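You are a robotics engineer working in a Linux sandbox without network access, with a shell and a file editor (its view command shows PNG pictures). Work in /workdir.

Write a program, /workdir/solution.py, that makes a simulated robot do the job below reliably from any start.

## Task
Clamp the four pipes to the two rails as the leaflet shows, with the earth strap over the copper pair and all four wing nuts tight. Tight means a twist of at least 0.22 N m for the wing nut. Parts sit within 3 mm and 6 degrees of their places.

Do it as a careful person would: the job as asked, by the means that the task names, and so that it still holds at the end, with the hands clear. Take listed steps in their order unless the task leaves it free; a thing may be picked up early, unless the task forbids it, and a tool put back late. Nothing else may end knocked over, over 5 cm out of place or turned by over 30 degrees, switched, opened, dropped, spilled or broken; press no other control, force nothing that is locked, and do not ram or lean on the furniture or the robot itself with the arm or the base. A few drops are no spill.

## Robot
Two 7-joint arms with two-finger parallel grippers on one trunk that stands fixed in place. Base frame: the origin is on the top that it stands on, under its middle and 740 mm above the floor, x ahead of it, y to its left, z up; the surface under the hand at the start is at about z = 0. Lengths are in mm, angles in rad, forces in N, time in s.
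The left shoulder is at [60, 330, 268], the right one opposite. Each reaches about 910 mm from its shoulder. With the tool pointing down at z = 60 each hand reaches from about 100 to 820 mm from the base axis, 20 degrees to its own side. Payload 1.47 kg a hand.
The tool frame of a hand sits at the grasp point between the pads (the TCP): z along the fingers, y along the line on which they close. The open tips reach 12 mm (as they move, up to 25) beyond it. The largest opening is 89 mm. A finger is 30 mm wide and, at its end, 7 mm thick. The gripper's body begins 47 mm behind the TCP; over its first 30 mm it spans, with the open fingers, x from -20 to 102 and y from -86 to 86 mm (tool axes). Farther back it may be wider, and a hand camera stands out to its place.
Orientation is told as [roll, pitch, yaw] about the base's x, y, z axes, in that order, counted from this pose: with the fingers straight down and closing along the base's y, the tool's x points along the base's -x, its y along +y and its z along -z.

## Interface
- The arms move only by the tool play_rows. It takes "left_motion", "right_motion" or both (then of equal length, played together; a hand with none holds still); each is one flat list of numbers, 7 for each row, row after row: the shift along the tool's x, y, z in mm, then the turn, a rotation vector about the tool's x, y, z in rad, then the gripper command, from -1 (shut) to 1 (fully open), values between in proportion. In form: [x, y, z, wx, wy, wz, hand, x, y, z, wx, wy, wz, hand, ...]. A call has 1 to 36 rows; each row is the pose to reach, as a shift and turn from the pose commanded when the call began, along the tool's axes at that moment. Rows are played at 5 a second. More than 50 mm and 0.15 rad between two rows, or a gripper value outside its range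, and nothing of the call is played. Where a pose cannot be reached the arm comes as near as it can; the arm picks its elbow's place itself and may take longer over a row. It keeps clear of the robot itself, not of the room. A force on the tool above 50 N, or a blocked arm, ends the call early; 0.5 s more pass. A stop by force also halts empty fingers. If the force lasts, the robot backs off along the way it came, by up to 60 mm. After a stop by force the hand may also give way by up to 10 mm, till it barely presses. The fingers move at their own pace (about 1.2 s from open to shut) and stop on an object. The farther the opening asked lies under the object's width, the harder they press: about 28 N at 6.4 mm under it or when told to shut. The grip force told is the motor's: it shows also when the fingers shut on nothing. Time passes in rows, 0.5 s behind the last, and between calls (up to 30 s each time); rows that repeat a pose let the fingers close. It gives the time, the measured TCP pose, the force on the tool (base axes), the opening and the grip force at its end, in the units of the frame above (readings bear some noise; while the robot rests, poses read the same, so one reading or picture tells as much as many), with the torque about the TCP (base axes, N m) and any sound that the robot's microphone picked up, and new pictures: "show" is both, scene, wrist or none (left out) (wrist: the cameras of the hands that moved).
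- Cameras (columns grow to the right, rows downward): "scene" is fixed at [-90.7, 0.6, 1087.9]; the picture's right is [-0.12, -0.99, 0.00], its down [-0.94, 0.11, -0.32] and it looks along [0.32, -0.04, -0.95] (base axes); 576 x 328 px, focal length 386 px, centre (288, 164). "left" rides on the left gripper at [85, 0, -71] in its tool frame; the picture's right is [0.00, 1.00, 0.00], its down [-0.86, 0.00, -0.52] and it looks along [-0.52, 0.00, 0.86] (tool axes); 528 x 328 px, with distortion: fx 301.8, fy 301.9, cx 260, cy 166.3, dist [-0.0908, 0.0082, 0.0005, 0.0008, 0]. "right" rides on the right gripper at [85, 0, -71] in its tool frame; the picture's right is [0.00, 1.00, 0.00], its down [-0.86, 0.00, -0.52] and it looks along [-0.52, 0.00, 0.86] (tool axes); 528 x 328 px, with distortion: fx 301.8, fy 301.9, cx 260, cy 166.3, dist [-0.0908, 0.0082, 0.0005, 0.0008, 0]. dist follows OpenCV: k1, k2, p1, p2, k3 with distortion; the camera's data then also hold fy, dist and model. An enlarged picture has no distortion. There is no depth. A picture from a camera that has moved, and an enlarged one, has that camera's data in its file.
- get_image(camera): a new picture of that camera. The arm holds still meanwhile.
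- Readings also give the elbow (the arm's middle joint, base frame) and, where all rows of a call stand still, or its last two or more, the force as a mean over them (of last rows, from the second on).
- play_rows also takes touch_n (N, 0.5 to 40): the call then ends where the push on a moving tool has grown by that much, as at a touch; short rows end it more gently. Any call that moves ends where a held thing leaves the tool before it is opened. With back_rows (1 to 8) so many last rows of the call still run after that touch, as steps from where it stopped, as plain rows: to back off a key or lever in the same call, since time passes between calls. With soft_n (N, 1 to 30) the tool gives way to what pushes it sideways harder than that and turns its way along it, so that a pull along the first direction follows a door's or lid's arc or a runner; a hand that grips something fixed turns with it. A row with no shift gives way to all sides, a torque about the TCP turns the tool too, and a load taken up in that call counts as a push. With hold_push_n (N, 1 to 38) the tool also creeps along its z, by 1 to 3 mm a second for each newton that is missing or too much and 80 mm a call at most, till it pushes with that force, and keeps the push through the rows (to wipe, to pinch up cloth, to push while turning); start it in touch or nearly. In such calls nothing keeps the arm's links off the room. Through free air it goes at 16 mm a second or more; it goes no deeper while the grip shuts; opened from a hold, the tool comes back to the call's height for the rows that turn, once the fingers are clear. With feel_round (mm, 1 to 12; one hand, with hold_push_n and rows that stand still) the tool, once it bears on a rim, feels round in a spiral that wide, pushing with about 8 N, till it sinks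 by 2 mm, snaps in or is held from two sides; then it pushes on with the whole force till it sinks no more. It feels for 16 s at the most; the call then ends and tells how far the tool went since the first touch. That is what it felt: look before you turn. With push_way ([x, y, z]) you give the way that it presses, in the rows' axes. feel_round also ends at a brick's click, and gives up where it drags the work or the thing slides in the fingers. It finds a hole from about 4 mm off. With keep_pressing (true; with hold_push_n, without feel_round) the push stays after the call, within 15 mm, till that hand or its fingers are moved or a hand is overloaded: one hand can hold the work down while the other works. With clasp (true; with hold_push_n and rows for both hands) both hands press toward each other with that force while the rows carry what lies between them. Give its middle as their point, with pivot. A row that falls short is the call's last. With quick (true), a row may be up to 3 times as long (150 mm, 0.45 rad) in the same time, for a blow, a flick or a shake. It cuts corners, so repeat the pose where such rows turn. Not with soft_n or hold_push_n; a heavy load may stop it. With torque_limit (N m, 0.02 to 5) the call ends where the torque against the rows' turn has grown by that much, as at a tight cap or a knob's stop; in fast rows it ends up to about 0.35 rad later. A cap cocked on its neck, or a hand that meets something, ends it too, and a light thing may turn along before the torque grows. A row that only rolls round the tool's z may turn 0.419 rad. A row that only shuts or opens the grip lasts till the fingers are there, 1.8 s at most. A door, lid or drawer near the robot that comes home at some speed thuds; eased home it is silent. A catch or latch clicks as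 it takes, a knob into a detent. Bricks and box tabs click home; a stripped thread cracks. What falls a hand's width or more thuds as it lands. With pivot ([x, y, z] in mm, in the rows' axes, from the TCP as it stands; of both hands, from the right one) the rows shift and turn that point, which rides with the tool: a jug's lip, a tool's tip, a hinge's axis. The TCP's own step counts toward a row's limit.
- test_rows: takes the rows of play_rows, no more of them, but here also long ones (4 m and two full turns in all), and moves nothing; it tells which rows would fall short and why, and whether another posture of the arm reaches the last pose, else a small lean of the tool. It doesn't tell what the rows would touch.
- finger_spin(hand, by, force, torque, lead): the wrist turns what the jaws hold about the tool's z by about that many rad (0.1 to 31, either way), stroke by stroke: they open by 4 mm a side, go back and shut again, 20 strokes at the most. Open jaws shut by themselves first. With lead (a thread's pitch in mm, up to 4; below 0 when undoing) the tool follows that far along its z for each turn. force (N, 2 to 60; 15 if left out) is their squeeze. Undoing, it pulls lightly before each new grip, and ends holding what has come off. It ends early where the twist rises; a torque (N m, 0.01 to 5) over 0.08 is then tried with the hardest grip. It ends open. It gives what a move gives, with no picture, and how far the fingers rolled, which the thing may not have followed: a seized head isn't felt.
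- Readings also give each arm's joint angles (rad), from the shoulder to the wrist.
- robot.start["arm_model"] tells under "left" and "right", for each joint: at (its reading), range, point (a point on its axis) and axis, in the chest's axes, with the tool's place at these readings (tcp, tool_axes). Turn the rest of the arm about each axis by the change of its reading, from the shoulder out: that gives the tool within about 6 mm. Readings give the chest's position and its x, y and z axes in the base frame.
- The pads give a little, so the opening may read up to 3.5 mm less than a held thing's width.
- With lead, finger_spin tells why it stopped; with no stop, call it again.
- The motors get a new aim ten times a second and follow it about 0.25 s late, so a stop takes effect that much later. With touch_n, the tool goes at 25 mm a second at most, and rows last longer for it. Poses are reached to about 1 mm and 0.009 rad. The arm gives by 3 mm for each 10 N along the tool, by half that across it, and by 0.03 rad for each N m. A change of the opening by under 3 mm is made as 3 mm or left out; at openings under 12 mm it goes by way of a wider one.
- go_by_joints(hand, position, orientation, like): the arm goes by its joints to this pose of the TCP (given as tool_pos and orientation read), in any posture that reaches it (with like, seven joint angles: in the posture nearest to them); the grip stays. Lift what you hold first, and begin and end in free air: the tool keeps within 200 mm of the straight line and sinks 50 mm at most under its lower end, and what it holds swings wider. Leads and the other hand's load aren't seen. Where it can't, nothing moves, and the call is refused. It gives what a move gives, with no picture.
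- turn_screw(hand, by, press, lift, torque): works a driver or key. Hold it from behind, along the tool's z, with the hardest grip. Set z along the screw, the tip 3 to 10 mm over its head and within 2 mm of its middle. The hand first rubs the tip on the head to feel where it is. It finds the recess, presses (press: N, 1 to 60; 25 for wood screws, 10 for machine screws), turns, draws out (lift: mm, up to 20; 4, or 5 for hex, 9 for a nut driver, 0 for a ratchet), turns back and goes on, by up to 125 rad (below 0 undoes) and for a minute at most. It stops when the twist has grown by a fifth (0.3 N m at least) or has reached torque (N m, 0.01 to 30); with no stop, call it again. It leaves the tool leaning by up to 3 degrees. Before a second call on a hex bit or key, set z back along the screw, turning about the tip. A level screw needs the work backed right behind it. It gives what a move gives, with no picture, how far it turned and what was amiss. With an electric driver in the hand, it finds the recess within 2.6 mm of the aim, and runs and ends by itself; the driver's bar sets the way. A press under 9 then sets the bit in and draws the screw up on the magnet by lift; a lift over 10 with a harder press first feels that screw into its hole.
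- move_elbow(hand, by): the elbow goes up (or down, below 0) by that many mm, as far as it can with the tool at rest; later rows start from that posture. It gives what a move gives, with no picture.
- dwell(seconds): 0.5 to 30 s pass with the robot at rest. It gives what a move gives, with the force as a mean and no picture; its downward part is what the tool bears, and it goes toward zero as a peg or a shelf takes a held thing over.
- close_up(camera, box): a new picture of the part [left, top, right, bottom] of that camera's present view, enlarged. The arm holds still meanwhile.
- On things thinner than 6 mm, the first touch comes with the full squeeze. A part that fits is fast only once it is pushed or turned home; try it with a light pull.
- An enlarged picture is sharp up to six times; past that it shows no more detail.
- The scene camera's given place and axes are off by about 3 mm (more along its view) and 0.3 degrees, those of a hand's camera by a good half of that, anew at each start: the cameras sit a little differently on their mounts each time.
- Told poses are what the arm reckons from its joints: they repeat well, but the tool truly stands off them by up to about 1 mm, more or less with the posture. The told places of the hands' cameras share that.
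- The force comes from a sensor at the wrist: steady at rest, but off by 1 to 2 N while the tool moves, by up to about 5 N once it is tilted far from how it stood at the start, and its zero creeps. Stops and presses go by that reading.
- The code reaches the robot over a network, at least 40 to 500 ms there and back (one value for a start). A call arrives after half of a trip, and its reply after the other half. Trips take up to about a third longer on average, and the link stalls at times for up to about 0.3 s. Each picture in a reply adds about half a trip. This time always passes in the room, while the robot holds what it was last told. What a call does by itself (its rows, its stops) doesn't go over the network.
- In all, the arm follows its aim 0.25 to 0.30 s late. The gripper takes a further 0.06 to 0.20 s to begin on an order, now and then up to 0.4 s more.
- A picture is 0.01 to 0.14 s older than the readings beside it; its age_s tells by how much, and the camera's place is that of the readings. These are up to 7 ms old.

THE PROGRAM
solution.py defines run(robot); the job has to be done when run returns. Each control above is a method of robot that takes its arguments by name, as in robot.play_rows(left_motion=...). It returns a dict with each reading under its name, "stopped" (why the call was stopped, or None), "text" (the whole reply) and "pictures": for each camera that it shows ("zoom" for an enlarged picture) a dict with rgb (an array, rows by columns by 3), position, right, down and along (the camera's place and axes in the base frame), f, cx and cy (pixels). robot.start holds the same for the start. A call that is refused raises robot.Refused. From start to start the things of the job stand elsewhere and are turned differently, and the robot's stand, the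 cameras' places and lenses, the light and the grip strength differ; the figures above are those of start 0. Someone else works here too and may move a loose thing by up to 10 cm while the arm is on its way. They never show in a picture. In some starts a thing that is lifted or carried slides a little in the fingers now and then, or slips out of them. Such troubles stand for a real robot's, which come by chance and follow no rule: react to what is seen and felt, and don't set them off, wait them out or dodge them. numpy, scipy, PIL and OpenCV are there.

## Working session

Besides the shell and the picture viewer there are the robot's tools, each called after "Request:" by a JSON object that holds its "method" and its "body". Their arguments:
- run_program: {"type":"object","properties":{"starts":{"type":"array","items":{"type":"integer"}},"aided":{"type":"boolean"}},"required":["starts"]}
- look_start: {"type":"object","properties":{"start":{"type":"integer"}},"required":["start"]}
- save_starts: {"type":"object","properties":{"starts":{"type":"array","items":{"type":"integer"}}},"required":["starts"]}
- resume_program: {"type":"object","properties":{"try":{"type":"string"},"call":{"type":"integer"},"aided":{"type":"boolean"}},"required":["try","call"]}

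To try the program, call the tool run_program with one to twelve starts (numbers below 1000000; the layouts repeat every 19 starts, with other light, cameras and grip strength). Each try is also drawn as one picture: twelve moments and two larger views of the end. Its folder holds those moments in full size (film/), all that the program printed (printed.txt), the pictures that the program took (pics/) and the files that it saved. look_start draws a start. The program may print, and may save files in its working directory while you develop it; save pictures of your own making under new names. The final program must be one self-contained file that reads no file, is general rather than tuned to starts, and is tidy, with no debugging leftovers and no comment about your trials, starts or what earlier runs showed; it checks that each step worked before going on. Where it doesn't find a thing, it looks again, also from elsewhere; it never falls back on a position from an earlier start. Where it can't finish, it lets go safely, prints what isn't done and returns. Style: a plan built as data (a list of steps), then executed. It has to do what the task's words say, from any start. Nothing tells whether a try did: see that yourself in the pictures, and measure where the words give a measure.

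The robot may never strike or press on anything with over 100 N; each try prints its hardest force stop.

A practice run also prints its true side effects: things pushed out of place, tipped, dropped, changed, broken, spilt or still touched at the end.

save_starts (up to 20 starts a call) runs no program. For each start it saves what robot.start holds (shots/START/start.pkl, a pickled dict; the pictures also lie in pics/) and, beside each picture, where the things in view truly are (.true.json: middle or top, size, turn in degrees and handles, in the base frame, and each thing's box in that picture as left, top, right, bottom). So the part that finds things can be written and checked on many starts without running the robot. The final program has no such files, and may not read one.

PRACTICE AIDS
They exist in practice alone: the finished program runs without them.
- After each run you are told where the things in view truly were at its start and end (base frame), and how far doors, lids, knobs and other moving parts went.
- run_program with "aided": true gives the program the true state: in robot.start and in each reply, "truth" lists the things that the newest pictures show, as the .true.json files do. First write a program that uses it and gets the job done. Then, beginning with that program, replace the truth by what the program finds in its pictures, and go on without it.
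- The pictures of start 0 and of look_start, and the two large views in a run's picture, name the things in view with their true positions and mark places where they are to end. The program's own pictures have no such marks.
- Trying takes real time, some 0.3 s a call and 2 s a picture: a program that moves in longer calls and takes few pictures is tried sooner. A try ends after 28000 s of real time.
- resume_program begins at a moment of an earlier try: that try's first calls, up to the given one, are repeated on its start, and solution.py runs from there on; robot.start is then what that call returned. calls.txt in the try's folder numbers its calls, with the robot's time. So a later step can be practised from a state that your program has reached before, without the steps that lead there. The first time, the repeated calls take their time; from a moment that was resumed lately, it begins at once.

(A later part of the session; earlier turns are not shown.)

```bash
cd /workdir && cat src/i_job.py
```

```text
# ---------------------------------------------------------------------------------------------
# Looking, fetching and putting down
# ---------------------------------------------------------------------------------------------

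RELAY_COST, RELEASE, SECTORS, SPIN_OPENING = 4, 7, (210, 180, 150), 50
SLIDES = [*product((-4, 0, 4), (0, 4, 8), (-16, -8, 0, 8, 16)), *product(range(-24, 25, 4), (0,), (0,))]


class Workplace:
    """Both arms and what they know of the room."""

    def __init__(self, robot, kinds):
        self.arms = [Arm(robot, side) for side in ('left', 'right')]
        self.arms[1].other, self.arms[0].other = self.arms
        self.room = Room([arm.chain.shoulder for arm in self.arms])
        self.kinds, self.plates, self.mishaps, self.losses, self.phantoms = kinds, {}, [], [], []
        self.refused, self.detours = [], Counter()

    def wanted(self, kind):
        return self.kinds.count(kind) - sum(part.kind is kind for part in self.room.mounted)

    def user_of(self, step):
        """The arm that is best placed for the step's seat."""
        def drawbacks(arm):
            unable = step.kind is not None and not self.seat_poses(arm, step, plain_hold(step.kind))
            return unable, abs(arm.radius(moved(self.plates[arm], step.seat[:3, 3])) - 450)
        return min(self.plates, key=drawbacks)

    def send(self, arm, goal, final=None):
        (posture,), (able,) = arm.chain.postures(goal, None if final is None else arm.chain.postures(final)[0])
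        return able and travel(arm, self.room.space(), goal, posture)

    def park(self, arm):
        if distance(arm.aim, arm.parking) > 20:
            self.send(arm, arm.parking)

    def move(self, arm, goal, final=None):
        """Take an arm through free air to a pose from which it can go on to the final one; tells whether it did."""
        self.park(arm.other)
        return self.send(arm, goal, final)

    def view(self, arm, target, reach, bearing=None, pitch=25):
        """Bring the camera to where it sees the target, as near to that bearing and pitch as it can get."""
        space, choices = self.room.space(), np.array(list(product(range(0, 360, 20), (30, 15, 0, -15))))
        tools = np.array([viewpoint(target, turned, reach, tipped, above=8) for turned, tipped in choices])
        joints, able = space.reach(arm, tools, round(arm.opening), 16, 30)
        able &= space.in_sight((tools @ CAMERA)[:, :3, 3], target)
        costs = np.abs(choices[:, 1] - pitch) / 15 + strain(arm, joints, arm.opening) + (
            0.5 * np.abs(joints - arm.joints).sum(1) if bearing is None
            else np.abs((choices[:, 0] - bearing + 180) % 360 - 180) / 15)
        return any(self.move(arm, tools[i]) for i in [i for i in np.argsort(costs) if able[i]][:6])

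    def sweep(self, depth):
        """Pictures of the whole table, taken along a line at this depth."""
        pictures = []
        for arm in self.arms[::-1]:
            shoulder = arm.chain.shoulder[1]
            for y in shoulder + np.sign(shoulder) * np.arange(-230, 571, 200):
                outward = 90 * np.sign(y - shoulder)
                if any(self.move(arm, viewpoint((depth, y, 0), b, 450, 21, 10)) for b in (outward, -outward)):
                    pictures += [arm.photo(box) for box in ((0, 0, 330, 215), (198, 0, 528, 215))]
        return pictures

    def survey(self):
        """Find the plate, the rack, the leaflet and the loose parts."""
        for arm in self.arms:
            if arm.aim[2, 3] < 350:
                arm.go(raised(arm.aim, 350 - arm.aim[2, 3]))
        pictures = []
        for depth in (320, 400, 260):
            pictures += self.sweep(depth)
            table = TopView(pictures)
            (plate, _), (rack, _), (leaflet, _) = found = [
                find_fixture(pictures, shape, table.match(pattern, yaws)) for shape, pattern, yaws in (
                    (PLATE, PLATE_PATTERN, range(-90, 90, 5)), (RACK, RACK_PATTERN, range(-90, 90, 5)),
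                    (LEAFLET_FRONT, LEAFLET_PATTERN, range(-45, 45, 3)))]
            if all(borne > least for (_, borne), least in zip(found, (0.55, 0.25, 0.35))):
                break
        else:
            raise Trouble("the plate, the rack and the leaflet didn't all show")
        self.room.fixtures += [(RACK, rack), (LEAFLET, leaflet), (PLATE, plate)]
        for picture in pictures:
            self.take_in(picture, set(self.kinds), DOUBTFUL)
        self.room.clutter = TopView(pictures, self.room.things()).clutter(TALLEST)
        for arm in self.arms[::-1]:
            self.calibrate(arm)

    def calibrate(self, arm):
        """Measure the plate, and how the arm's camera sits, from four sides."""
        plate, pictures = self.room.plate, []
        middle = moved(plate, (0, 0, 30))
        if arm.radius(middle) > 760:
            return
        outward = np.degrees(np.arctan2(*(middle - arm.chain.shoulder)[1::-1]))
        for bearing, pitch, reach in ((-120, 10, 330), (-40, 25, 300), (40, 0, 330), (130, 15, 300)):
            if self.view(arm, middle, reach, outward + bearing, pitch):
                pictures.append(arm.photo((40, 0, 488, 278)))
        if len(pictures) < 3:
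            return
        mount, plate, borne = calibrate(pictures, PLATE, plate)
        if borne > 0.6:
            plate = max((plate, plate @ turn('z', 180)),
                        key=lambda place: support([match_edges(picture, STUDS, place, 1) for picture in pictures]))
            arm.mount, self.plates[arm], self.room.fixtures[-1] = mount, plate, (PLATE, plate)

    def take_in(self, picture, kinds, least, every_rest=False):
        """Bring the list of loose parts up to date with what a picture shows with at least this quality."""
        room = self.room
        settled = picture.shown(room.fixtures + [(part.kind.shape, part.place) for part in room.mounted])
        for seen in sorted(spot_parts(picture, kinds, settled, every_rest), key=lambda part: -part.quality):
            rivals = [part for part in room.loose if part.clashes(seen)]
            if self.is_likely(seen) and seen.quality > max([least] + [part.quality for part in rivals]):
                room.loose = [part for part in room.loose if part not in rivals] + [seen]

    def known(self, kind):
        return [part for part in self.room.loose if part.kind is kind and part.quality > SURE]

    def is_likely(self, seen):
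        """Whether a sighting is within reach, and neither of the robot, nor of the leaflet, nor of a mistaken thing."""
        if min(arm.radius(seen.middle) for arm in self.arms) > 850:
            return False
        on_robot = any(np.linalg.norm((seen.middle - moved(foot, (-back, 0, 0)))[:2]) < 62
                       for shape, foot in self.room.fixtures[:3] for back in (0, 70 * (shape is COLUMN)))
        x, y, _ = moved(inverse(self.room.fixtures[-2][1]), seen.middle)
        mistaken = seen.quality < 0.85 and any(
            part.kind is seen.kind and np.linalg.norm(part.middle - seen.middle) < 12 for part in self.phantoms)
        return not (on_robot or mistaken or (x > 0 and abs(y) < 215))

    def scan(self, kind, spot, bearing):
        """Look at a spot of the table; tells whether a part of this kind has turned up there."""
        room = self.room
        spot = np.array([*spot[:2], min(40, room.space().ground(spot))])
        arms = sorted(self.arms, key=lambda arm: abs(arm.radius(spot) - 350))
        arm = next((arm for arm in arms if self.view(arm, spot, 330, bearing)), None)
        if arm is None:
            return False
        picture = arm.photo((40, 0, 488, 278))
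        room.loose = [part for part in room.loose if not vanished(picture, part)]
        earlier = self.known(kind)
        self.take_in(picture, {other for other in self.kinds if self.wanted(other)}, SURE)
        if len(self.known(kind)) <= len(earlier):
            self.take_in(picture, {kind}, DOUBTFUL, every_rest=True)
        for part in self.known(kind):
            if part not in earlier and room.space(without=part).sunk(kind.shape, part.place) > 0.05:
                room.loose.remove(part)
                if not self.rummage(kind, part.middle):
                    room.loose.append(replace(part, quality=SURE))
        return len(self.known(kind)) > len(earlier)

    def rummage(self, kind, spot):
        """Look at a spot from four sides; tells whether a part of this kind has turned up on or between other things."""
        room, spot, pictures = self.room, np.array([*spot[:2], 40]), []
        room.loose = [part for part in room.loose if part.quality > SURE or np.linalg.norm(part.middle - spot) > 100]
        for arm in sorted(self.arms, key=lambda arm: abs(arm.radius(spot) - 400)):
            if len(pictures) < 3 and not arm.load:
                arm.set_grip(FULL_OPENING)
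                pictures += [arm.photo_of(spot[None], HEAP_REACH + kind.shape.radius)
                             for bearing, pitch in ((0, 0), (90, 15), (180, 0), (270, 15))
                             if self.view(arm, spot, 300, heading(room.plate) + bearing, pitch)]
        seen = sight_perched(pictures, kind, spot, room) if len(pictures) > 1 else None
        if seen is None or seen.quality <= SURE:
            return False
        room.loose.append(seen)
        return True

    def looks(self, kind, near):
        """Where to look for a part: around where it may be, where one was lost before, and all over the table."""
        yield from product([self.scan], [near], (None, 0, 120, 240))
        if len(self.known(kind)) < self.wanted(kind):
            lost_at = [spot for other, spot in self.losses[::-1] if other is kind and spot is not near][:2]
            yield from product([self.scan], lost_at, (60, 180, 300))
            heaps = list(moved(self.room.plate, lattice(span(55), span(115), (0, 0), 115)))
            heaps += [near] * int(min(np.linalg.norm((spot - near)[:2]) for spot in heaps) > 80)
            spots = lattice((90, 550), span(600, self.room.plate[1, 3]), (0, 0), 240)
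            yield from sorted([*product([self.rummage], heaps), *product([self.scan], spots, [None])],
                              key=lambda look: min(np.linalg.norm((look[1] - spot)[:2]) for spot in (near, *lost_at)))

    def search(self, kind, near):
        """Look until a part of this kind turns up; if none does, the doubtful sightings are kept for a closer look."""
        earlier = list(self.room.loose)
        if any(look(kind, *where) for look, *where in self.looks(kind, near)):
            self.room.loose = [part for part in self.room.loose if part.quality > SURE or part in earlier]
        else:
            self.phantoms.clear()

    def inspect(self, arm, part):
        """Measure a loose part from close by."""
        kind, shape = part.kind, part.kind.shape
        picture = arm.photo_of(moved(part.place, shape.corners), 18)
        others = picture.shown(self.room.things(without=part))

        def refit(place, slack):
            place, borne = fit([picture], shape, place, slack, 4, others=others)
            return Sighting(kind, place, borne * min(1, likeness(picture, shape, place, others) * (1 + part.perched)))
        seen = refit(part.place, (4, 4, 0.3, 0.5, 0.5, 4))
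        if not part.perched and (seen.quality < 0.8 or kind is NUT):
            spot = moved(part.place, shape.middle if kind.anchor is None else kind.anchor)
            floor = max(0, moved(part.place, shape.corners)[:, 2].min())
            rival = sight(picture, kind, (*spot[:2], floor * (floor > 2)), 14, range(len(kind.rests)), others)
            seen = max(seen, refit(rival.place, (2, 2, 0.5, 3, 3, 2)), key=lambda option: option.quality)
        if seen.quality < SURE - 0.1 * (part.quality > SURE):
            self.room.loose.remove(part)
            self.phantoms.append(part)
            raise Missing(f"the {kind.name} isn't where it was seen", kind, part.middle)
        part.place, part.quality = seen.place, max(seen.quality, SURE + 0.01)

    def is_refused(self, arm, tool):
        return any(by is arm and distance(tool, other) < 12 and angle_between(tool, other) < 7
                   for by, other in self.refused)

    def seat_poses(self, arm, step, load, headroom=0.5):
        """Tool poses at which the arm can mount what it holds, with their costs, the best first."""
        if arm not in self.plates:
            return []
        space, seat, grip = self.room.space(), self.plates[arm] @ step.seat, load.grip
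        tools = np.array([seat @ turn('z', yaw) @ inverse(load.place) for yaw in step.yaws])
        joints, able = space.reach(arm, tools, grip.width + RELEASE, 0, headroom)
        able &= (lean(tools) < step.lean) & space.reach(arm, raised(tools, 75), grip.width, 6, 3, joints)[1]
        costs = strain(arm, joints, grip.opening) + lean(tools) / 15
        if step.kind is NUT:
            for angle in range(30, step.sweep + 1, 30):
                turned = joints + np.eye(7)[6] * arm.chain.clockwise * np.radians(angle)
                able &= np.abs(turned[:, 6]) < arm.chain.limits[6, 1] - 0.05
                able &= space.fits_hand(tools @ turn('z', angle), SPIN_OPENING, 2, 0.5)
                costs = np.maximum(costs, strain(arm, turned, SPIN_OPENING))
            outward = self.plates[arm][:3, 0] * np.sign(step.seat[0, 3])
            costs += 2 * step.fetch * (1 + tools[:, :3, 0] @ outward)
        return sorted(((costs[i], tools[i]) for i in np.flatnonzero(able) if not self.is_refused(arm, tools[i])),
                      key=lambda option: option[0])

    def best_grasp(self, step, part):
        """The cheapest way on with this part: straight to the step's seat, by way of a free spot, or a push."""
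        space = self.room.space(without=part)
        setback = 4 * sum(np.linalg.norm(spot - part.middle) < 25 for spot in self.mishaps)
        best = None
        for option in self.ranked(space, part, grasps(space, part)):
            if best and option.cost + setback >= best.cost:
                break
            load = Load(part.kind, option.held, option.grip)
            ways = [(RELAY_COST + 2 * self.detours['relay'] + cost, False)
                    for cost, _ in ways_down(load, option.tool @ option.held)[:1]]
            if step.accepts(load):
                ways += [(cost / 2, True) for cost, _ in self.seat_poses(option.arm, step, load)[:1]]
            for cost, direct in ways:
                if not best or option.cost + setback + cost < best.cost:
                    best = replace(option, cost=option.cost + setback + cost, direct=direct)
        limit = best.cost - 2 * self.detours['push'] if best else np.inf
        strokes = pushes(space, self.arms, part) if push_cost(part) < limit else []
        strokes = sorted((stroke for stroke in strokes if stroke.cost < limit), key=lambda stroke: stroke.cost)
        for first in range(0, len(strokes), 600):
            options = self.ranked(space, part, strokes[first:first + 600])
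            if options and options[0].cost < limit:
< truncated lines 253-359 >
...width:.0f} mm instead of {grip.width:.0f} mm')
        self.room.loose.remove(part)
        arm.load = Load(part.kind, shift(*-between(tool, arm.tool)[:3] * (1, 0, 1)) @ grasp.held, grip, as_planned)
        arm.go(above, 15)
        self.lift_clear(arm)
        self.measure_load(arm)

    def lift_clear(self, arm):
        """Raise the hand until it and its load are free of the things below."""
        tools = np.array([raised(arm.aim, height) for height in range(0, 100, 10)])
        first = np.argmax(self.room.space().fits_hand(tools, round(arm.opening), 6, 10, arm.load))
        if first:
            arm.go(tools[first], 15)

    @staticmethod
    def measure_load(arm):
        """See how the load lies in the fingers, in which it may have slid or turned."""
        load, shape = arm.load, arm.load.kind.shape
        if load.kind in PIPES or not load.known:
            return 1
        picture = arm.photo_of(moved(arm.tool @ load.place, shape.corners), 8)

        def refit(slide):
            place, borne = fit([picture], shape, picture.tool @ slide @ load.place, (2, 0.3, 1, 0.3, 2, 0.3), 2.5,
                               picture.tool[:3, :3])
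            return inverse(picture.tool) @ place, borne
        held, borne = refit(np.eye(4))
        if borne < 0.75:
            pads = shift(z=tip_length(load.grip.width) - 5)
            rival, better = max((refit(shift(x, 0, z) @ pads @ turn('y', tilt) @ inverse(pads))
                                 for x, z, tilt in SLIDES), key=lambda result: result[1])
            if better > borne + 0.1:
                held, borne = rival, better
        if borne > 0.45:
            load.place = held
        return borne

    @staticmethod
    def let_go(arm, spare):
        """Open the fingers and draw the hand off; gives the part as it was left."""
        load, arm.load = arm.load, None
        part = Sighting(load.kind, arm.tool @ load.place, 0.9)
        arm.set_grip(min(FULL_OPENING, arm.opening + spare))
        if abs(arm.aim[2, 1]) > 0.4:
            arm.go(arm.aim @ shift(z=-30), 10)
        arm.go(raised(arm.aim, 50), 25)
        return part

    def set_down(self, arm, user):
        """Put the load on a free spot of the table, for the user arm to take it from there."""
        load = arm.load
        ways = [tool for _, tool in ways_down(load, arm.aim @ load.place) if load.known]
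        ways.append(set_down_pose(load, downward((0, 0, 0), 0) @ pose(axes=load.place[:3, :3]))[0])
        for tool in (tool for way in ways for tool in set_down_poses(arm, self.room.space(), way, user)[:4]):
            if not (self.move(arm, raised(tool, 45), tool) and arm.can(arm.line(tool))):
                continue
            arm.go(raised(tool, 35))
            arm.go(raised(tool, -8), 3, touch_n=3)
            if arm.tool[2, 3] < tool[2, 3] - 2.5:
                arm.go(raised(tool, -1))
            if arm.tool[2, 3] < tool[2, 3] + 8:
                part = self.let_go(arm, 16)
                part.place = settled(part.kind, part.place)
                self.room.loose.append(part)
                return
            arm.go(raised(tool, 60))
        raise Trouble(f'there is no room to put the {arm.load.kind.name} down')

    def withdraw(self, arm):
        """Put down what the hand still holds, and take it clear of the work."""
        with suppress(Trouble):
            if arm.load:
                self.lift_clear(arm)
                self.set_down(arm, arm)
        with suppress(Trouble):
            if arm.load:
                arm.go(raised(arm.aim, -arm.aim[2, 3]), 5, touch_n=3)
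                self.let_go(arm, 16)
            self.park(arm)


# ---------------------------------------------------------------------------------------------
# Mounting
# ---------------------------------------------------------------------------------------------

THREAD_PITCH, THREAD_START, TIGHT = 1.25, 5, 0.36


def rolled(tool, angle, step, sinking=0.0):
    """Poses that turn the tool clockwise in steps of so many degrees, and go down by so much for each turn."""
    angles = np.linspace(0, angle, int(np.ceil(abs(angle) / step)) + 1)[1:]
    return [tool @ shift(z=sinking * a / 360) @ turn('z', a) for a in angles]


def hemmed_in(place, part):
    """Whether a loose part lies so near the plate that the pipes, once they are on, leave no room for the fingers."""
    corners = moved(inverse(place.room.plate) @ part.place, part.kind.shape.corners)
    gap = np.linalg.norm(np.maximum(0, np.abs(corners[:, :2]) - 100), axis=1).min()
    by_column = min(arm.radius(part.middle) for arm in place.arms) < 150
    needed = 25 if part.kind is not NUT or part.place[2, 2] > 0.5 else 130 if by_column else 55
    return part.kind not in PIPES and part.quality > SURE and gap < needed


def make_room(place, step):
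    """Move the parts that the pipes would hem in to free spots."""
    for _ in range(12):
        options = [(place.best_grasp(step, part), part) for part in place.room.loose if hemmed_in(place, part)]
        options = [(grasp.cost, part) for grasp, part in options if grasp]
        if not options:
            return
        arm = place.take(step, min(options, key=lambda option: option[0])[1]).arm
        if arm.load:
            place.set_down(arm, place.user_of(step))


def come_over(place, arm, step, tool, height, back=0):
    """Bring the hand over and behind a pose from which it can do the step; tells whether it got there."""
    over = raised(tool, height)
    joints, able = place.room.space().reach(arm, over @ shift(-back), round(arm.opening), 0, 0)
    if able[0] and self_gaps(arm.chain, joints, arm.opening)[0] > 20:
        over = over @ shift(-back)
    if arm.could(tool) and place.move(arm, over, tool):
        if arm.can(arm.line(tool) + rolled(tool, step.sweep, 20)):
            return True
    place.refused.append((arm, tool))
    return False


def hover(place, arm, step, height, back=0):
    """Bring the load over and behind its seat; gives the seat, turned as the load is."""
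    for _, tool in place.seat_poses(arm, step, arm.load, headroom=-2.5)[:8]:
        if come_over(place, arm, step, tool, height, back):
            return tool @ arm.load.place
    place.refused += [(arm, place.plates[arm] @ step.seat @ turn('z', yaw) @ inverse(arm.load.place)) for yaw in step.yaws]
    raise Trouble(f"the {arm.side} hand doesn't get to the seat")


def sight_studs(place, arm, step, seat):
    """The seat, moved to where the camera sees the studs from both sides of the load."""
    tips, tool = moved(place.plates[arm], step.studs), seat @ inverse(arm.load.place)
    above = raised(tool, step.entry + 25)
    shifts = []
    for tip, side in zip(tips[[0, -1]], (1, -1)):
        eye = (above @ CAMERA)[:3, 3]
        ray = tool[:3, :3] @ (-0.17, 0.22 * side, 1)
        view = shift(*(tip - ray * (tip[2] - eye[2]) / ray[2] - eye)) @ above
        if place.room.space().fits_hand(view, arm.load.grip.width, 6, 6, arm.load) and arm.can(arm.line(view)):
            arm.go(view)
            found, shown = find_stud_end(arm.photo_of(tip[None], 12), tip)
            if shown > 0.45:
                shifts.append(found - tip)
    return shift(*np.mean(shifts, 0)) @ seat if shifts else seat


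def over_seat(arm, seat):
    return arm.carried[2, 3] - seat[2, 3]


def lower(arm, seat, height, to=-3, step=4):
    """Come over the seat at this height, and go on down until the load touches something."""
    tool = seat @ inverse(arm.load.place)
    arm.play(arm.line(raised(tool, height + 14)) + [raised(tool, height + h) for h in (7, 2, 0, 0)])
    arm.go(raised(tool, to), step, touch_n=4)


def check_hold(place, arm, seat):
    """Make sure that the load still lies in the fingers as it did."""
    place.measure_load(arm)
    error = between(seat, arm.carried)
    if np.linalg.norm(error[:2]) > 2.5 or np.degrees(np.linalg.norm(error[3:])) > 3:
        raise Trouble(f'the {arm.load.kind.name} has shifted in the fingers')


def slip_on(place, arm, step):
    """Slip a saddle, a top or the strap over its studs."""
    seat = sight_studs(place, arm, step, hover(place, arm, step, step.entry + 40))
    place.measure_load(arm)
    lower(arm, seat, step.entry + 4)
    if over_seat(arm, seat) > 1.5:
        arm.go(raised(arm.aim, -over_seat(arm, seat) - 3), 3, touch_n=6)
    for push in (6, 12):
        if over_seat(arm, seat) > 1.5:
            check_hold(place, arm, seat)
        if over_seat(arm, seat) > 1.5:
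            arm.press([arm.aim] * 3, push, feel_round=4)
    if over_seat(arm, seat) > 2.5:
        raise Trouble(f'the {step.kind.name} stays {over_seat(arm, seat):.0f} mm over its seat')
    confirm(place, arm, step, seat)


def lay_in(place, arm, step):
    """Lay a pipe in the grooves of its saddles."""
    seat = hover(place, arm, step, 75)
    lower(arm, seat, 38, to=-4)
    for push in (6, 9):
        if over_seat(arm, seat) > 1.5:
            arm.go(raised(arm.aim, -over_seat(arm, seat) - 3), 4, touch_n=push)
    if over_seat(arm, seat) > 15:
        raise Trouble(f'the {step.kind.name} stays {over_seat(arm, seat):.0f} mm over its seat')
    confirm(place, arm, step, seat)


def confirm(place, arm, step, seat):
    """Let go, and see whether the part sits."""
    shape, part = step.kind.shape, place.let_go(arm, RELEASE)
    place.room.loose.append(part)
    look = look_pose(arm.aim, shape, seat)
    if arm.can(arm.line(look)):
        arm.go(look)
    picture = arm.photo_of(moved(seat, shape.corners), 8)
    others = picture.shown(place.room.things(without=part))
    starts, slack = [seat, part.place], (2, 2, 1, 0.5, 0.5, 2)
    if step.kind in PIPES:
        starts, slack = [seat @ shift(x) for x in (0, -5, 5, -10, 10)], (3, 0.3, 0.05, 0.01, 0.01, 0.3)
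    part.place, borne = max((fit([picture], shape, start, slack, 3, seat[:3, :3], others) for start in starts),
                            key=lambda result: result[1])
    error = between(seat, part.place)
    if borne < 0.45 or np.linalg.norm(error[:3]) > 2.7 or np.degrees(np.linalg.norm(error[4:])) > 4.5:
        raise Trouble(f"the {step.kind.name} doesn't sit right")
    place.room.loose.remove(part)
    place.room.mounted.append(part)


def start_nut(place, arm, step):
    """Set a wing nut on its stud, and turn it until the thread holds it against a pull."""
    seat = sight_studs(place, arm, step, hover(place, arm, step, step.entry + 30, back=60))
    place.measure_load(arm)
    lower(arm, seat, step.entry + 4, to=step.entry - THREAD_START - 3, step=1.5)
    if over_seat(arm, seat) > step.entry - THREAD_START + 1.5:
        check_hold(place, arm, seat)
        arm.press([arm.aim] * 3, 5, feel_round=3)
    axis = shift(*arm.carried[:2, 3])
    arm.press([axis @ turn('z', -angle) @ inverse(axis) @ arm.aim for angle in range(8, step.sweep + 1, 8)], 4)
    height = over_seat(arm, seat)
    if height > step.entry - 2 or not (arm.go(raised(arm.aim, 6), 0.7, touch_n=6) or over_seat(arm, seat) < height + 3):
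        raise Trouble("the wing nut doesn't catch the thread")
    place.room.mounted.append(place.let_go(arm, 20))


def find_nut(place, arm, nut, seat):
    """Measure how far a nut on its stud is turned and how high it stands."""
    picture = arm.photo_of(moved(seat, NUT.shape.corners), 14)
    others = picture.shown(place.room.things(without=nut))
    starts = search(picture, NUT.shape, [raised(seat @ turn('z', yaw), height) for yaw in range(0, 180, 6)
                                         for height in np.arange(0, 9.1, 1.5)], 0, 3)
    found, borne = max((fit([picture], NUT.shape, start, (0.05, 1, 2, 0.1, 0.1, 5), 2.5, seat[:3, :3], others)
                        for start in starts), key=lambda result: result[1])
    if borne < 0.55:
        raise Trouble("the wing nut doesn't show on its stud")
    nut.place = found


def grip_wings(arm, path, widest=6.5):
    """Follow the path with open fingers, and shut them on the wings."""
    if arm.play(path + path[-1:] * 2, [SPIN_OPENING] * (len(path) + 1) + [0]) or not 2 < arm.opening < widest:
        raise Trouble("the fingers don't get hold of the wings")


def turn_down(arm, first, sector, height, idle):
    """Turn a nut that stands so far over its seat until it is tight, by strokes within a sector from the pose first.

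    Where that is less than half a turn, the fingers turn the wings the rest of the way as they shut.
    """
    def room():
        return sector + 20 - (heading(first) - heading(arm.aim) + 20) % 360

    for _ in range(24):
        angle = max(1, room())
        path = rolled(arm.aim, angle, 20 if height > 2.5 else 8, THREAD_PITCH * (arm.aim[2, 3] > first[2, 3] + 0.6))
        if arm.play(path + path[-1:] * 2, torque_limit=0.15):
            for _ in range(int(room() / 2.5) + 1):
                arm.play(rolled(arm.aim, 2.5, 2.5) * 2)
                if arm.torque[2] - idle > TIGHT:
                    return
        height -= THREAD_PITCH * (angle + max(0, 180 - sector)) / 360
        centred = shift(*np.clip(arm.force[:2] / 13, -1, 1)) @ arm.aim
        grip_wings(arm, [centred, *rolled(centred, -min(180, sector), 23)], 6.5 + max(0, 180 - sector) / 2)
    raise Trouble("the wing nut doesn't get tight")


def tighten(place, step):
    """Turn a wing nut down its stud until it is tight."""
    seat = place.room.plate @ step.seat
    nut = min((part for part in place.room.mounted if part.kind is NUT), key=lambda part: distance(part.place, seat))
    grasp = Load(NUT, inverse(downward((0, 0, step.entry + 2.5 + tip_length(4)), 0)), WING_FLATS)
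    place.room.mounted.remove(nut)
    options = [(cost + 2 * (distance(arm.aim, tool) > 150) + (step.sweep - sector) / 5, arm, tool, sector)
               for arm, sector in product(place.arms, SECTORS)
               for cost, tool in place.seat_poses(arm, replace(step, sweep=sector), grasp)]
    place.room.mounted.append(nut)
    for _, arm, first, sector in sorted(options, key=lambda option: option[0]):
        if come_over(place, arm, replace(step, sweep=sector), first, 35):
            break
    else:
        raise Trouble('no hand gets at the wing nut')
    place.refused.append((arm, first))
    seat = first @ grasp.place
    arm.set_grip(SPIN_OPENING + 10)
    find_nut(place, arm, nut, seat)
    height, idle = nut.place[2, 3] - seat[2, 3], arm.torque[2]
    tool = shift(*(nut.place - seat)[:2, 3], max(0, height - 2)) @ first
    try:
        if arm.go(tool, 5, touch_n=4):
            raise Trouble('the fingers met something on the way to the wings')
        grip_wings(arm, [tool, *rolled(tool, min(sector, (heading(seat) - heading(nut.place) + 10) % 180 - 10), 23)])
        turn_down(arm, first, sector, height, idle)
    finally:
        arm.set_grip(SPIN_OPENING + 10)
        arm.go(raised(arm.aim, 35), 25)
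    find_nut(place, arm, nut, pose(seat[:3, 3], arm.aim[:3, :3]) @ LEVEL)
    if nut.place[2, 3] > seat[2, 3] + 3:
        raise Trouble('the wing nut binds before it is down')
```

```bash
cd /workdir && cat src/j_plan.py; grep -E 'PRINT|SEARCH|found|perched|inspect|PICK|PUSH|SET' runs/060_start19/log.txt | awk -F'[][|]' '$2>=430 && $2<720' | cut -c1-260
```

```text
# ---------------------------------------------------------------------------------------------
# The plan
# ---------------------------------------------------------------------------------------------

ATTEMPTS = 20


@dataclass
class Step:
    """A part to mount, with its seat and the tips of its studs in the plate's axes."""
    name: str
    kind: Kind
    work: callable
    seat: np.ndarray
    studs: tuple = ()
    yaws: tuple = (0, 180)
    lean: float = 22
    sweep: int = 0
    fetch: bool = True

    @property
    def entry(self):
        """How far over its seat the part meets the studs."""
        return self.studs[0][2] - self.seat[2, 3]

    def accepts(self, load):
        """Whether a part that is held this way can be mounted."""
        upright = lean(self.seat @ inverse(load.place)) < self.lean
        return load.kind is self.kind and upright and (load.kind is not NUT or load.grip is WING_FLATS)


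def make_plan():
    """The steps in the leaflet's order."""
    saddles, pipes, tops, straps, nuts = [], [], [], [], []
    for saddle, top, (y, tip), offset, pair in ((SMALL_SADDLE, SMALL_TOP, SMALL_STUD, 21, (HOT_PIPE, COLD_PIPE)),
                                                (LARGE_SADDLE, LARGE_TOP, LARGE_STUD, 26, (WASTE_PIPE, WASTE_PIPE))):
        axis = RAIL_TOP - KEY_DEPTH + saddle.shape.high[2] + 1.5
        face = axis + 0.7 + top.shape.high[2]
        studs = [(x, y, tip) for x in RAILS]
        for pipe, side, where in zip(pair, (1, -1), ('left', 'right')):
            pipes.append(Step(f'{pipe.name} in the {where} grooves', pipe, lay_in, shift(0, y + side * offset, axis)))
        if saddle is SMALL_SADDLE:
            straps.append(Step('earth strap over the copper pair', STRAP, slip_on, shift(0, y, face), studs))
            face += STRAP_THICKNESS
        for x, stud, rail in zip(RAILS, studs, ('near', 'far')):
            across = shift(x, y) @ turn('z', 90)
            saddles.append(Step(f'{saddle.name} on the {rail} rail', saddle, slip_on,
                                raised(across, RAIL_TOP - KEY_DEPTH), [stud]))
            tops.append(Step(f'{top.name} on the {rail} rail', top, slip_on, raised(across, axis + 0.7), [stud]))
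            nuts.append(Step(f'wing nut on the {rail} {top.name}', NUT, start_nut, shift(x, y, face), [stud],
                             yaws=range(0, 360, 15), lean=4, sweep=120))
            nuts.append(replace(nuts[-1], name=f'{nuts[-1].name} tight', work=tighten, sweep=SECTORS[0], fetch=False))
    room = Step('room beside the plate', None, make_room, shift(), fetch=False)
    return [*saddles, room, *pipes, *tops, *straps, *nuts]


def carry_out(place, step):
    """Do one step; after trouble look again and try anew."""
    place.refused, place.detours, missing, mountings = [], Counter(), None, 0
    for _ in range(ATTEMPTS):
        try:
            if missing:
                lost, missing = missing, None
                place.losses.append((lost.kind, lost.near))
                place.search(lost.kind, lost.near)
            arm = next((arm for arm in place.arms if arm.load), None)
            if arm:
                place.lift_clear(arm)
            elif not step.fetch:
                return step.work(place, step)
            else:
                grasp = place.take(step, place.choose(step))
                arm, mountings = grasp.arm, 3 * grasp.direct
            if mountings:
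                mountings -= 1
                return step.work(place, arm, step)
            if arm.load:
                if step.kind and not any(place.seat_poses(user, step, plain_hold(step.kind)) for user in place.arms):
                    place.refused.clear()
                place.set_down(arm, place.user_of(step))
                place.detours['relay'] += 1
        except Trouble as trouble:
            print(f'{step.name}: {trouble}')
            missing = trouble if isinstance(trouble, Missing) else None
    if step.kind:
        raise Trouble(f'gave up after {ATTEMPTS} attempts')


def run(robot):
    plan = make_plan()
    place = Workplace(robot, [step.kind for step in plan if step.fetch])
    try:
        place.survey()
        while plan:
            carry_out(place, plan[0])
            print('done:', plan.pop(0).name)
    except Exception as trouble:
        print(f'stopped: {trouble}')
        print('not done:', '; '.join(step.name for step in plan))
    for arm in place.arms:
        place.withdraw(arm)
[438|271] SEARCH earth strap [ 520. -370.   75.] {}
[441|274] found [ 538. -388.] q0.82 u0.0
[441|274] PRINT DROPPED earth strap [([538.0, -388.0, 11.0], [0.0, 1.0, 0.0])]
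[448|278] inspect earth strap [ 538.5 -387.4   11. ] moved [0.2 0.5 0. ] q0.81 up-0.01 
[452|280] PICK earth strap right w 12 [ 536.7 -391.    33.9] b-27 l0 cost 21.7 relay
[467|290] SET DOWN [ 520.6 -369.6   11. ]
[470|293] inspect earth strap [ 520.5 -369.8   11. ] moved [-0.  -0.2  0. ] q0.82 up-0.01 
[473|295] PICK earth strap right w 12 [ 517.2 -372.    33.9] b-57 l0 cost 23.7 relay
[488|305] SET DOWN [ 520.5 -369.8   11. ]
[491|308] inspect earth strap [ 520.6 -370.1   11. ] moved [ 0.1 -0.2  0. ] q0.83 up-0.00 
[495|310] PICK earth strap right w 12 [ 517.2 -372.3   33.9] b-57 l0 cost 25.7 relay
[510|320] SET DOWN [ 520.6 -369.9   11. ]
[513|323] inspect earth strap [ 520.7 -370.5   11. ] moved [ 0.1 -0.5  0. ] q0.81 up-0.00 
[516|325] PICK earth strap right w 12 [ 517.3 -372.6   33.9] b-57 l0 cost 27.7 relay
[531|335] SET DOWN [ 520.3 -369.8   11. ]
[534|338] inspect earth strap [ 520.5 -370.3   11. ] moved [ 0.2 -0.5  0. ] q0.82 up-0.01 
[538|340] PICK earth strap right w 12 [ 517.1 -372.5   33.9] b-57 l0 cost 29.7 relay
[552|350] SET DOWN [ 520.4 -369.6   11. ]
[557|354] inspect earth strap [ 520.  -369.7   11. ] moved [-0.3 -0.1  0. ] q0.78 up0.01 
[561|356] PUSH earth strap right [ 520.  -369.7   11. ] [ 451.8 -308.2   26.4] b-42 l0 by [ 33.4 -30.1   0. ] cost 31.3
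[569|361] SEARCH earth strap [ 543.4 -390.8   11. ] {}
[570|363] found [ 521. -369.] q0.91 u-0.0
[577|367] inspect earth strap [ 521.5 -369.6   11. ] moved [ 0.4 -0.3  0. ] q0.81 up-0.01 
[580|369] PICK earth strap right w 12 [ 518.  -371.6   33.9] b-60 l0 cost 31.7 relay
[595|379] SET DOWN [ 520.3 -370.    11. ]
[600|383] inspect earth strap [ 520.4 -370.1   11.2] moved [ 0.1 -0.1  0.2] q0.71 up-0.01 
[604|385] PUSH earth strap right [ 520.4 -370.1   11.2] [ 449.2 -328.7   26.4] b-30 l0 by [ 38.9 -22.6   0. ] cost 31.3
[612|390] SEARCH earth strap [ 547.9 -386.1   11.2] {}
[613|392] found [ 520. -370.] q0.76 u0.0
[619|396] inspect earth strap [ 520.7 -370.1   11. ] moved [1.  0.3 0. ] q0.82 up-0.00 
[623|398] PICK earth strap right w 12 [ 517.2 -372.1   33.9] b-60 l0 cost 33.7 relay
[638|408] SET DOWN [ 520.3 -370.1   11. ]
[642|412] inspect earth strap [ 519.7 -370.3   11.2] moved [-0.6 -0.3  0.2] q0.73 up-0.00 
[646|414] PUSH earth strap right [ 519.7 -370.3   11.2] [ 448.5 -328.8   26.4] b-30 l0 by [ 38.9 -22.7   0. ] cost 31.3
[654|419] SEARCH earth strap [ 546.9 -386.2   11.2] {}
[656|421] found [ 519. -371.] q0.73 u0.0
[663|425] inspect earth strap [ 520.2 -370.3   11. ] moved [1.  0.2 0. ] q0.82 up-0.01 
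[667|427] PICK earth strap right w 12 [ 516.8 -372.3   33.9] b-60 l0 cost 35.7 relay
[681|437] SET DOWN [ 520.4 -369.9   11. ]
[686|441] inspect earth strap [ 520.1 -370.    11. ] moved [-0.3 -0.1  0. ] q0.73 up-0.00 
[690|443] PUSH earth strap right [ 520.1 -370.    11. ] [ 448.9 -328.6   26.4] b-30 l0 by [ 38.9 -22.6   0. ] cost 31.3
[698|448] SEARCH earth strap [ 547.4 -385.9   11. ] {}
[700|450] found [ 520. -371.] q0.72 u0.0
[700|450] PRINT FAILED earth strap
[706|454] inspect large top [ 441.7 -228.7   13. ] moved [ 1.2 -0.5  0. ] q0.98 up1.00 
[709|456] PICK large top right w 30.0 [ 441.7 -228.7   41. ] b57 l0 cost 2.2 direct
```

```bash
cd /workdir && cat src/d_shapes.py | sed -n 95,225p; sed -n 250,362p src/i_job.py
```

```text
        """Which edge points show from eyes (in the shape's axes), if nothing lies in between."""
        front = np.einsum('nsk,...nk->...ns', self.sides, eyes[..., None, :] - self.points) > 0
        return (front[..., 0] ^ front[..., 1]) | (self.sharp & front[..., 0])

    def draw(self, picture, place):
        """The number of the face at each pixel, or -1."""
        eye = moved(inverse(place), picture.eye)
        corners = moved(place, self.corners)
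        pixels = np.round(np.clip(picture.pixels(corners), -4e4, 4e4) * 8).astype(np.int32)
        ahead = np.minimum.reduceat(picture.local(corners)[:, 2], self.cuts[:-1]) > 5
        front = np.flatnonzero(ahead & (((eye - self.middles) * self.normals).sum(1) > 0))
        canvas = np.full(picture.size[::-1], -1, np.int32)
        for i in front[np.argsort(-np.linalg.norm(self.middles[front] - eye, axis=1))]:
            cv2.fillPoly(canvas, [pixels[self.cuts[i]:self.cuts[i + 1]]], int(i), shift=3)
        return canvas

    def hides(self, drawing, place, points, pixels):
        """Which of the points lie behind the shape."""
        faces = drawing[pixels[:, 1], pixels[:, 0]]
        return (faces >= 0) & (((moved(inverse(place), points) - self.middles[faces]) * self.normals[faces]).sum(1) < -0.4)


def grooved(length, offset, radius, back, land, axis):
    """Outline of a clamp half: a flat back, and two grooves whose axes lie beyond the lands."""
    reach = np.arccos(abs(axis - land) / radius)
    arcs = [(side * offset - radius * np.sin(a), axis + np.sign(back - axis) * radius * np.cos(a))
            for side in (1, -1) for a in np.linspace(-reach, reach, 9)]
    return [(-length / 2, back), (length / 2, back), (length / 2, land), *arcs, (-length / 2, land)]


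KEY_DEPTH = 4


def saddle_shape(length, height, offset, radius, paint):
    keys = [loft([rectangle(span(10.5 - inset, side * length / 4), span(10.5 - inset), z)
                  for inset, z in ((1.7, 0), (0, KEY_DEPTH))], paint) for side in (1, -1)]
    return Shape([prism(grooved(length, offset, radius, KEY_DEPTH, height, height + 1.2), 30, paint), *keys,
                  mark(circle(4.8, 0, 0, height)), mark(circle(4.8, 0, 0, KEY_DEPTH)[::-1])], 2.5)


def top_shape(length, height, offset, radius, paint):
    return Shape([prism(grooved(length, offset, radius, height - 2.8, 0, -0.5), 30, paint),
                  block(span(length / 2 - 2), span(14.8), (height - 2.8, height), METAL),
                  mark(circle(4.8, 0, 0, height)), mark(circle(4.8, 0, 0, 0)[::-1])], 2.5)


def nut_shape():
    wing = [(7.8, 3.3), (13.8, 5.6), (18.8, 12.5), (19.2, 18.1), (16.1, 21.1), (11.2, 19), (6.3, 10.5)]
    return Shape([lathe([(8.5, 0), (6.9, 10.4)], METAL), *(prism([(s * x, z) for x, z in wing], 4, METAL) for s in (1, -1)),
                  mark(circle(4.35, 0, 0, 10.4)), mark(circle(4.35, 0, 0, 0)[::-1])], 1.2)


def strap_shape():
    legs = [prism([(s * 76, 0), (s * 76, 2), (s * 30, 2), (s * 22, 14), (s * 21, 13), (s * 29, 0)], 20.5, COPPER)
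            for s in (1, -1)]
    sleeve = loft([rectangle(span(22.5 - inset), span(11 - inset), z) for inset, z in
                   ((3, 8), (0.9, 8.9), (0, 11), (0, 17), (0.9, 19.1), (3, 20))], YELLOW)
    return Shape([*legs, sleeve, mark(circle(5.15, 65, 0, 2)), mark(circle(5.15, -65, 0, 2))], 2.5)


def pipe_shape(radius, paint, cap):
    along = turn('y', 90)
    return Shape([lathe([(radius, -87), (radius, 87)], paint, along),
                  *(lathe([(radius + 0.7, s * 87), (radius + 0.7, s * 100)], cap, along) for s in (1, -1))], 4)


RAILS, RAIL_TOP = (-65, 65), 24
LEAFLET_LEAN, STRAP_THICKNESS = 140, 2
SMALL_STUD, LARGE_STUD = (62.2, 80.3), (-56, 88.7)
STUD_TIPS = [(x, y, tip) for y, tip in (SMALL_STUD, LARGE_STUD) for x in RAILS]


def stud_solids(tips):
    return [lathe([(4, RAIL_TOP - 2), (4, z)], METAL, shift(x, y)) for x, y, z in tips]


def plate_shape():
    solids = [block(span(95), span(150), (0, 3), OTHER)]
    for x in RAILS:
        for lip in (x - 15.85, x + 15.85):
            solids += [block(span(4.65, lip), span(130), (3, RAIL_TOP), METAL, outlined=False),
                       mark(rectangle(span(4.65, lip), span(130), RAIL_TOP))]
        solids.append(block(span(11.2, x), span(130), (3, 5), METAL, outlined=False))
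    return Shape([*solids, *stud_solids(STUD_TIPS), *(mark(circle(4, 0, y, 4)) for y in span(140))], 4)


def rack_shape():
    return Shape([block(span(75), span(118.5), (0, 6), COPPER)], 4)


def leaflet_shape():
    """A folded card; its origin is the middle of the front edge, and x points into it."""
    front = np.array([(0, 210, 0), (0, -210, 0), (LEAFLET_LEAN, -210, 265), (LEAFLET_LEAN, 210, 265)])
    steps = [block((LEAFLET_LEAN * z / 265, 195), span(210), (z, z + 10), OTHER, False) for z in range(0, 265, 10)]
    return Shape([mark(front), block((0, 1), span(1), (-2, -1), OTHER, False)], 8), Shape([*steps, mark(front)], 100)


@dataclass(eq=False)
class Kind:
    """A kind of loose part: how it looks, how it can lie, and across what it can be gripped."""
    name: str
    shape: Shape
    patch: tuple
    rests: tuple
    anchor: tuple = None
    ground: float = 0.0

    def resting(self, index):
        """The pose in which it lies on z = 0 with its middle over the origin."""
        tilted = turn(*self.rests[index]) @ shift(*-self.shape.middle)
        return shift(z=-moved(tilted, self.shape.corners)[:, 2].min()) @ tilted


BLOCK_RESTS = ('x', 0), ('x', 90), ('x', 180), ('y', 90)
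NUT_RESTS = ('x', 100), ('x', 113), ('x', 0), ('x', 180), ('zx', (10, 100)), ('zx', (-10, 100))
SMALL_SADDLE = Kind('small saddle', saddle_shape(76, 22, 21, 11.3, BLUE), (BLUE, 500, 4500), BLOCK_RESTS)
LARGE_SADDLE = Kind('large saddle', saddle_shape(96, 27, 26, 16.3, DARK), (DARK, 600, 6500), BLOCK_RESTS)
SMALL_TOP = Kind('small top', top_shape(76, 21, 21, 11.3, BLUE), (METAL, 1200, 3600), BLOCK_RESTS)
LARGE_TOP = Kind('large top', top_shape(96, 26, 26, 16.3, DARK), (METAL, 1600, 4600), BLOCK_RESTS)
HOT_PIPE = Kind('hot pipe', pipe_shape(11, COPPER, RED), (RED, 120, 1200), (('x', 0),), (93, 0, 5), 5.3)
COLD_PIPE = Kind('cold pipe', pipe_shape(11, COPPER, BLUE), (BLUE, 120, 1200), (('x', 0),), (93, 0, 5), 5.3)
WASTE_PIPE = Kind('waste pipe', pipe_shape(16, OTHER, METAL), (METAL, 3500, 9500), (('x', 0),), None, 5.3)
PIPES = HOT_PIPE, COLD_PIPE, WASTE_PIPE
STRAP = Kind('earth strap', strap_shape(), (YELLOW, 150, 1800), (('x', 0), ('x', 90), ('x', 180)))
NUT = Kind('wing nut', nut_shape(), (METAL, 40, 900), NUT_RESTS)
PLATE, RACK, STUDS = plate_shape(), rack_shape(), Shape(stud_solids(STUD_TIPS), 2)
COLUMN = Shape([lathe([(63, 0), (63, 10)], METAL), lathe([(50, 10), (50, 330)], METAL)], 100)
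MAST = Shape([lathe([(47, 0), (47, 105)], METAL), lathe([(35, 105), (35, 700)], DARK, turn('y', -12))], 100)
LEAFLET_FRONT, LEAFLET = leaflet_shape()


        for first in range(0, len(strokes), 600):
            options = self.ranked(space, part, strokes[first:first + 600])
            if options and options[0].cost < limit:
                return options[0]
        return best

    def ranked(self, space, part, options):
        """The options that an arm can take, the cheapest first."""
        options = [option for arm in self.arms if arm.radius(part.middle) < 850
                   for option in within_reach(arm, space, part, options) if not self.is_refused(arm, option.tool)]
        for option in options:
            option.cost += 1.5 * (not self.is_looking(option, part))
        return sorted(options, key=lambda option: option.cost)

    @staticmethod
    def is_looking(grasp, part):
        look = look_pose(grasp.tool, part.kind.shape, part.place)
        return (distance(grasp.arm.aim, look) < 30 and angle_between(grasp.arm.aim, look) < 25
                and turned_over(grasp.arm.joints) == turned_over(grasp.posture))

    def choose(self, step):
        """The part of the step's kind that is easiest to take; if none can be taken, what is known is put in doubt."""
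        while True:
            parts = sorted((part for part in self.room.loose if part.kind is step.kind), key=lambda part: -part.quality)
            plans = [(self.best_grasp(step, part), part, rank >= self.wanted(step.kind))
                     for rank, part in enumerate(parts) if rank < self.wanted(step.kind) or part.quality > SURE]
            plans = [(grasp.cost + 30 * (part.quality <= SURE) + 40 * spare * (1 - part.quality) - 50 * part.perched, part)
                     for grasp, part, spare in plans if grasp]
            if plans:
                return min(plans, key=lambda plan: plan[0])[1]
            self.detours['doubt'] += 1
            self.refused.clear()
            known = self.known(step.kind)
            if self.detours['doubt'] > 6:
                raise Trouble(f'no {step.kind.name} is to be had')
            if self.detours['doubt'] % 2:
                for part in known:
                    self.room.clear_around(part)
            else:
                self.room.loose = [part for part in self.room.loose if part not in known]
                self.search(step.kind, known[0].middle if known else self.room.plate[:3, 3])

    def approach(self, step, part):
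        """Bring a hand to where it sees the part and can go on to grasp it."""
        measured = False
        for _ in range(40):
            grasp = self.best_grasp(step, part)
            if grasp is None:
                break
            arm = grasp.arm
            self.park(arm.other)
            if abs(arm.grip - grasp.grip.opening) > 1:
                arm.set_grip(grasp.grip.opening)
            if measured and self.is_looking(grasp, part):
                if arm.can(grasp.path):
                    return grasp
            elif arm.could(grasp.tool) and self.move(arm, look_pose(grasp.tool, part.kind.shape, part.place), grasp.tool):
                self.inspect(arm, part)
                measured = True
                continue
            self.refused.append((arm, grasp.tool))
        raise Trouble(f'no hand gets at the {part.kind.name}')

    def take(self, step, part):
        """Pick the part up, or push it to where that can be done; gives the grasp."""
        grasp = self.approach(step, part)
        try:
            if grasp.arm.go(grasp.before):
                raise Trouble(f"the hand doesn't get down to the {part.kind.name}")
            (self.push if grasp.held is None else self.pick)(part, grasp)
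        except Trouble as trouble:
            self.refused.append((grasp.arm, grasp.tool))
            self.mishaps.append(part.middle)
            if part.perched and part in self.room.loose:
                self.room.loose.remove(part)
                raise Missing(str(trouble), part.kind, part.middle) from trouble
            raise
        return grasp

    def push(self, part, grasp):
        arm, tool, way = grasp.arm, grasp.tool, unit(grasp.push)
        stop = arm.go(tool, 5, touch_n=3) or arm.go(shift(*grasp.push) @ tool, 5, touch_n=12)
        self.detours['push'] += 1
        slid = max(0, (arm.tool - tool)[:3, 3] @ way)
        behind = shift(*-min(slid, 4) * way) @ raised(arm.aim, 2)
        upward = [behind, raised(behind, 20), raised(behind, 45)]
        arm.play(upward if arm.can(upward) else [behind, behind @ shift(z=-20), behind @ shift(z=-45)])
        arm.set_grip(SPIN_OPENING)
        self.room.loose.remove(part)
        self.search(part.kind, part.middle + 0.7 * slid * way)
        if stop and slid < 30:
            raise Trouble(f"the {part.kind.name} can't be pushed that way")

    def pick(self, part, grasp):
        arm, grip, tool = grasp.arm, grasp.grip, grasp.tool
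        above = tool @ shift(z=-grip.bite - 30)
        on_floor = overlaps(tool[None], part, grip)[0] < 7 and part.kind is NUT
        arm.go(raised(tool, -4 * on_floor), 5, touch_n=2 if on_floor else 4)
        if arm.tool[2, 3] > tool[2, 3] + 3:
            arm.go(above)
            raise Trouble(f'the fingers met something on the way to the {part.kind.name}')
        if on_floor:
            arm.go(raised(arm.aim, 1.2))
        arm.set_grip(0)
        width = arm.opening
        as_planned = -3.6 < width - grip.width < 2.5
        if width < 2 or not (as_planned or (part.kind is NUT and grip is not WING_FLATS)):
            arm.set_grip(grip.opening)
            arm.go(above)
            raise Trouble(f'the fingers shut on {width:.0f} mm instead of {grip.width:.0f} mm')
        self.room.loose.remove(part)
        arm.load = Load(part.kind, shift(*-between(tool, arm.tool)[:3] * (1, 0, 1)) @ grasp.held, grip, as_planned)
        arm.go(above, 15)
```

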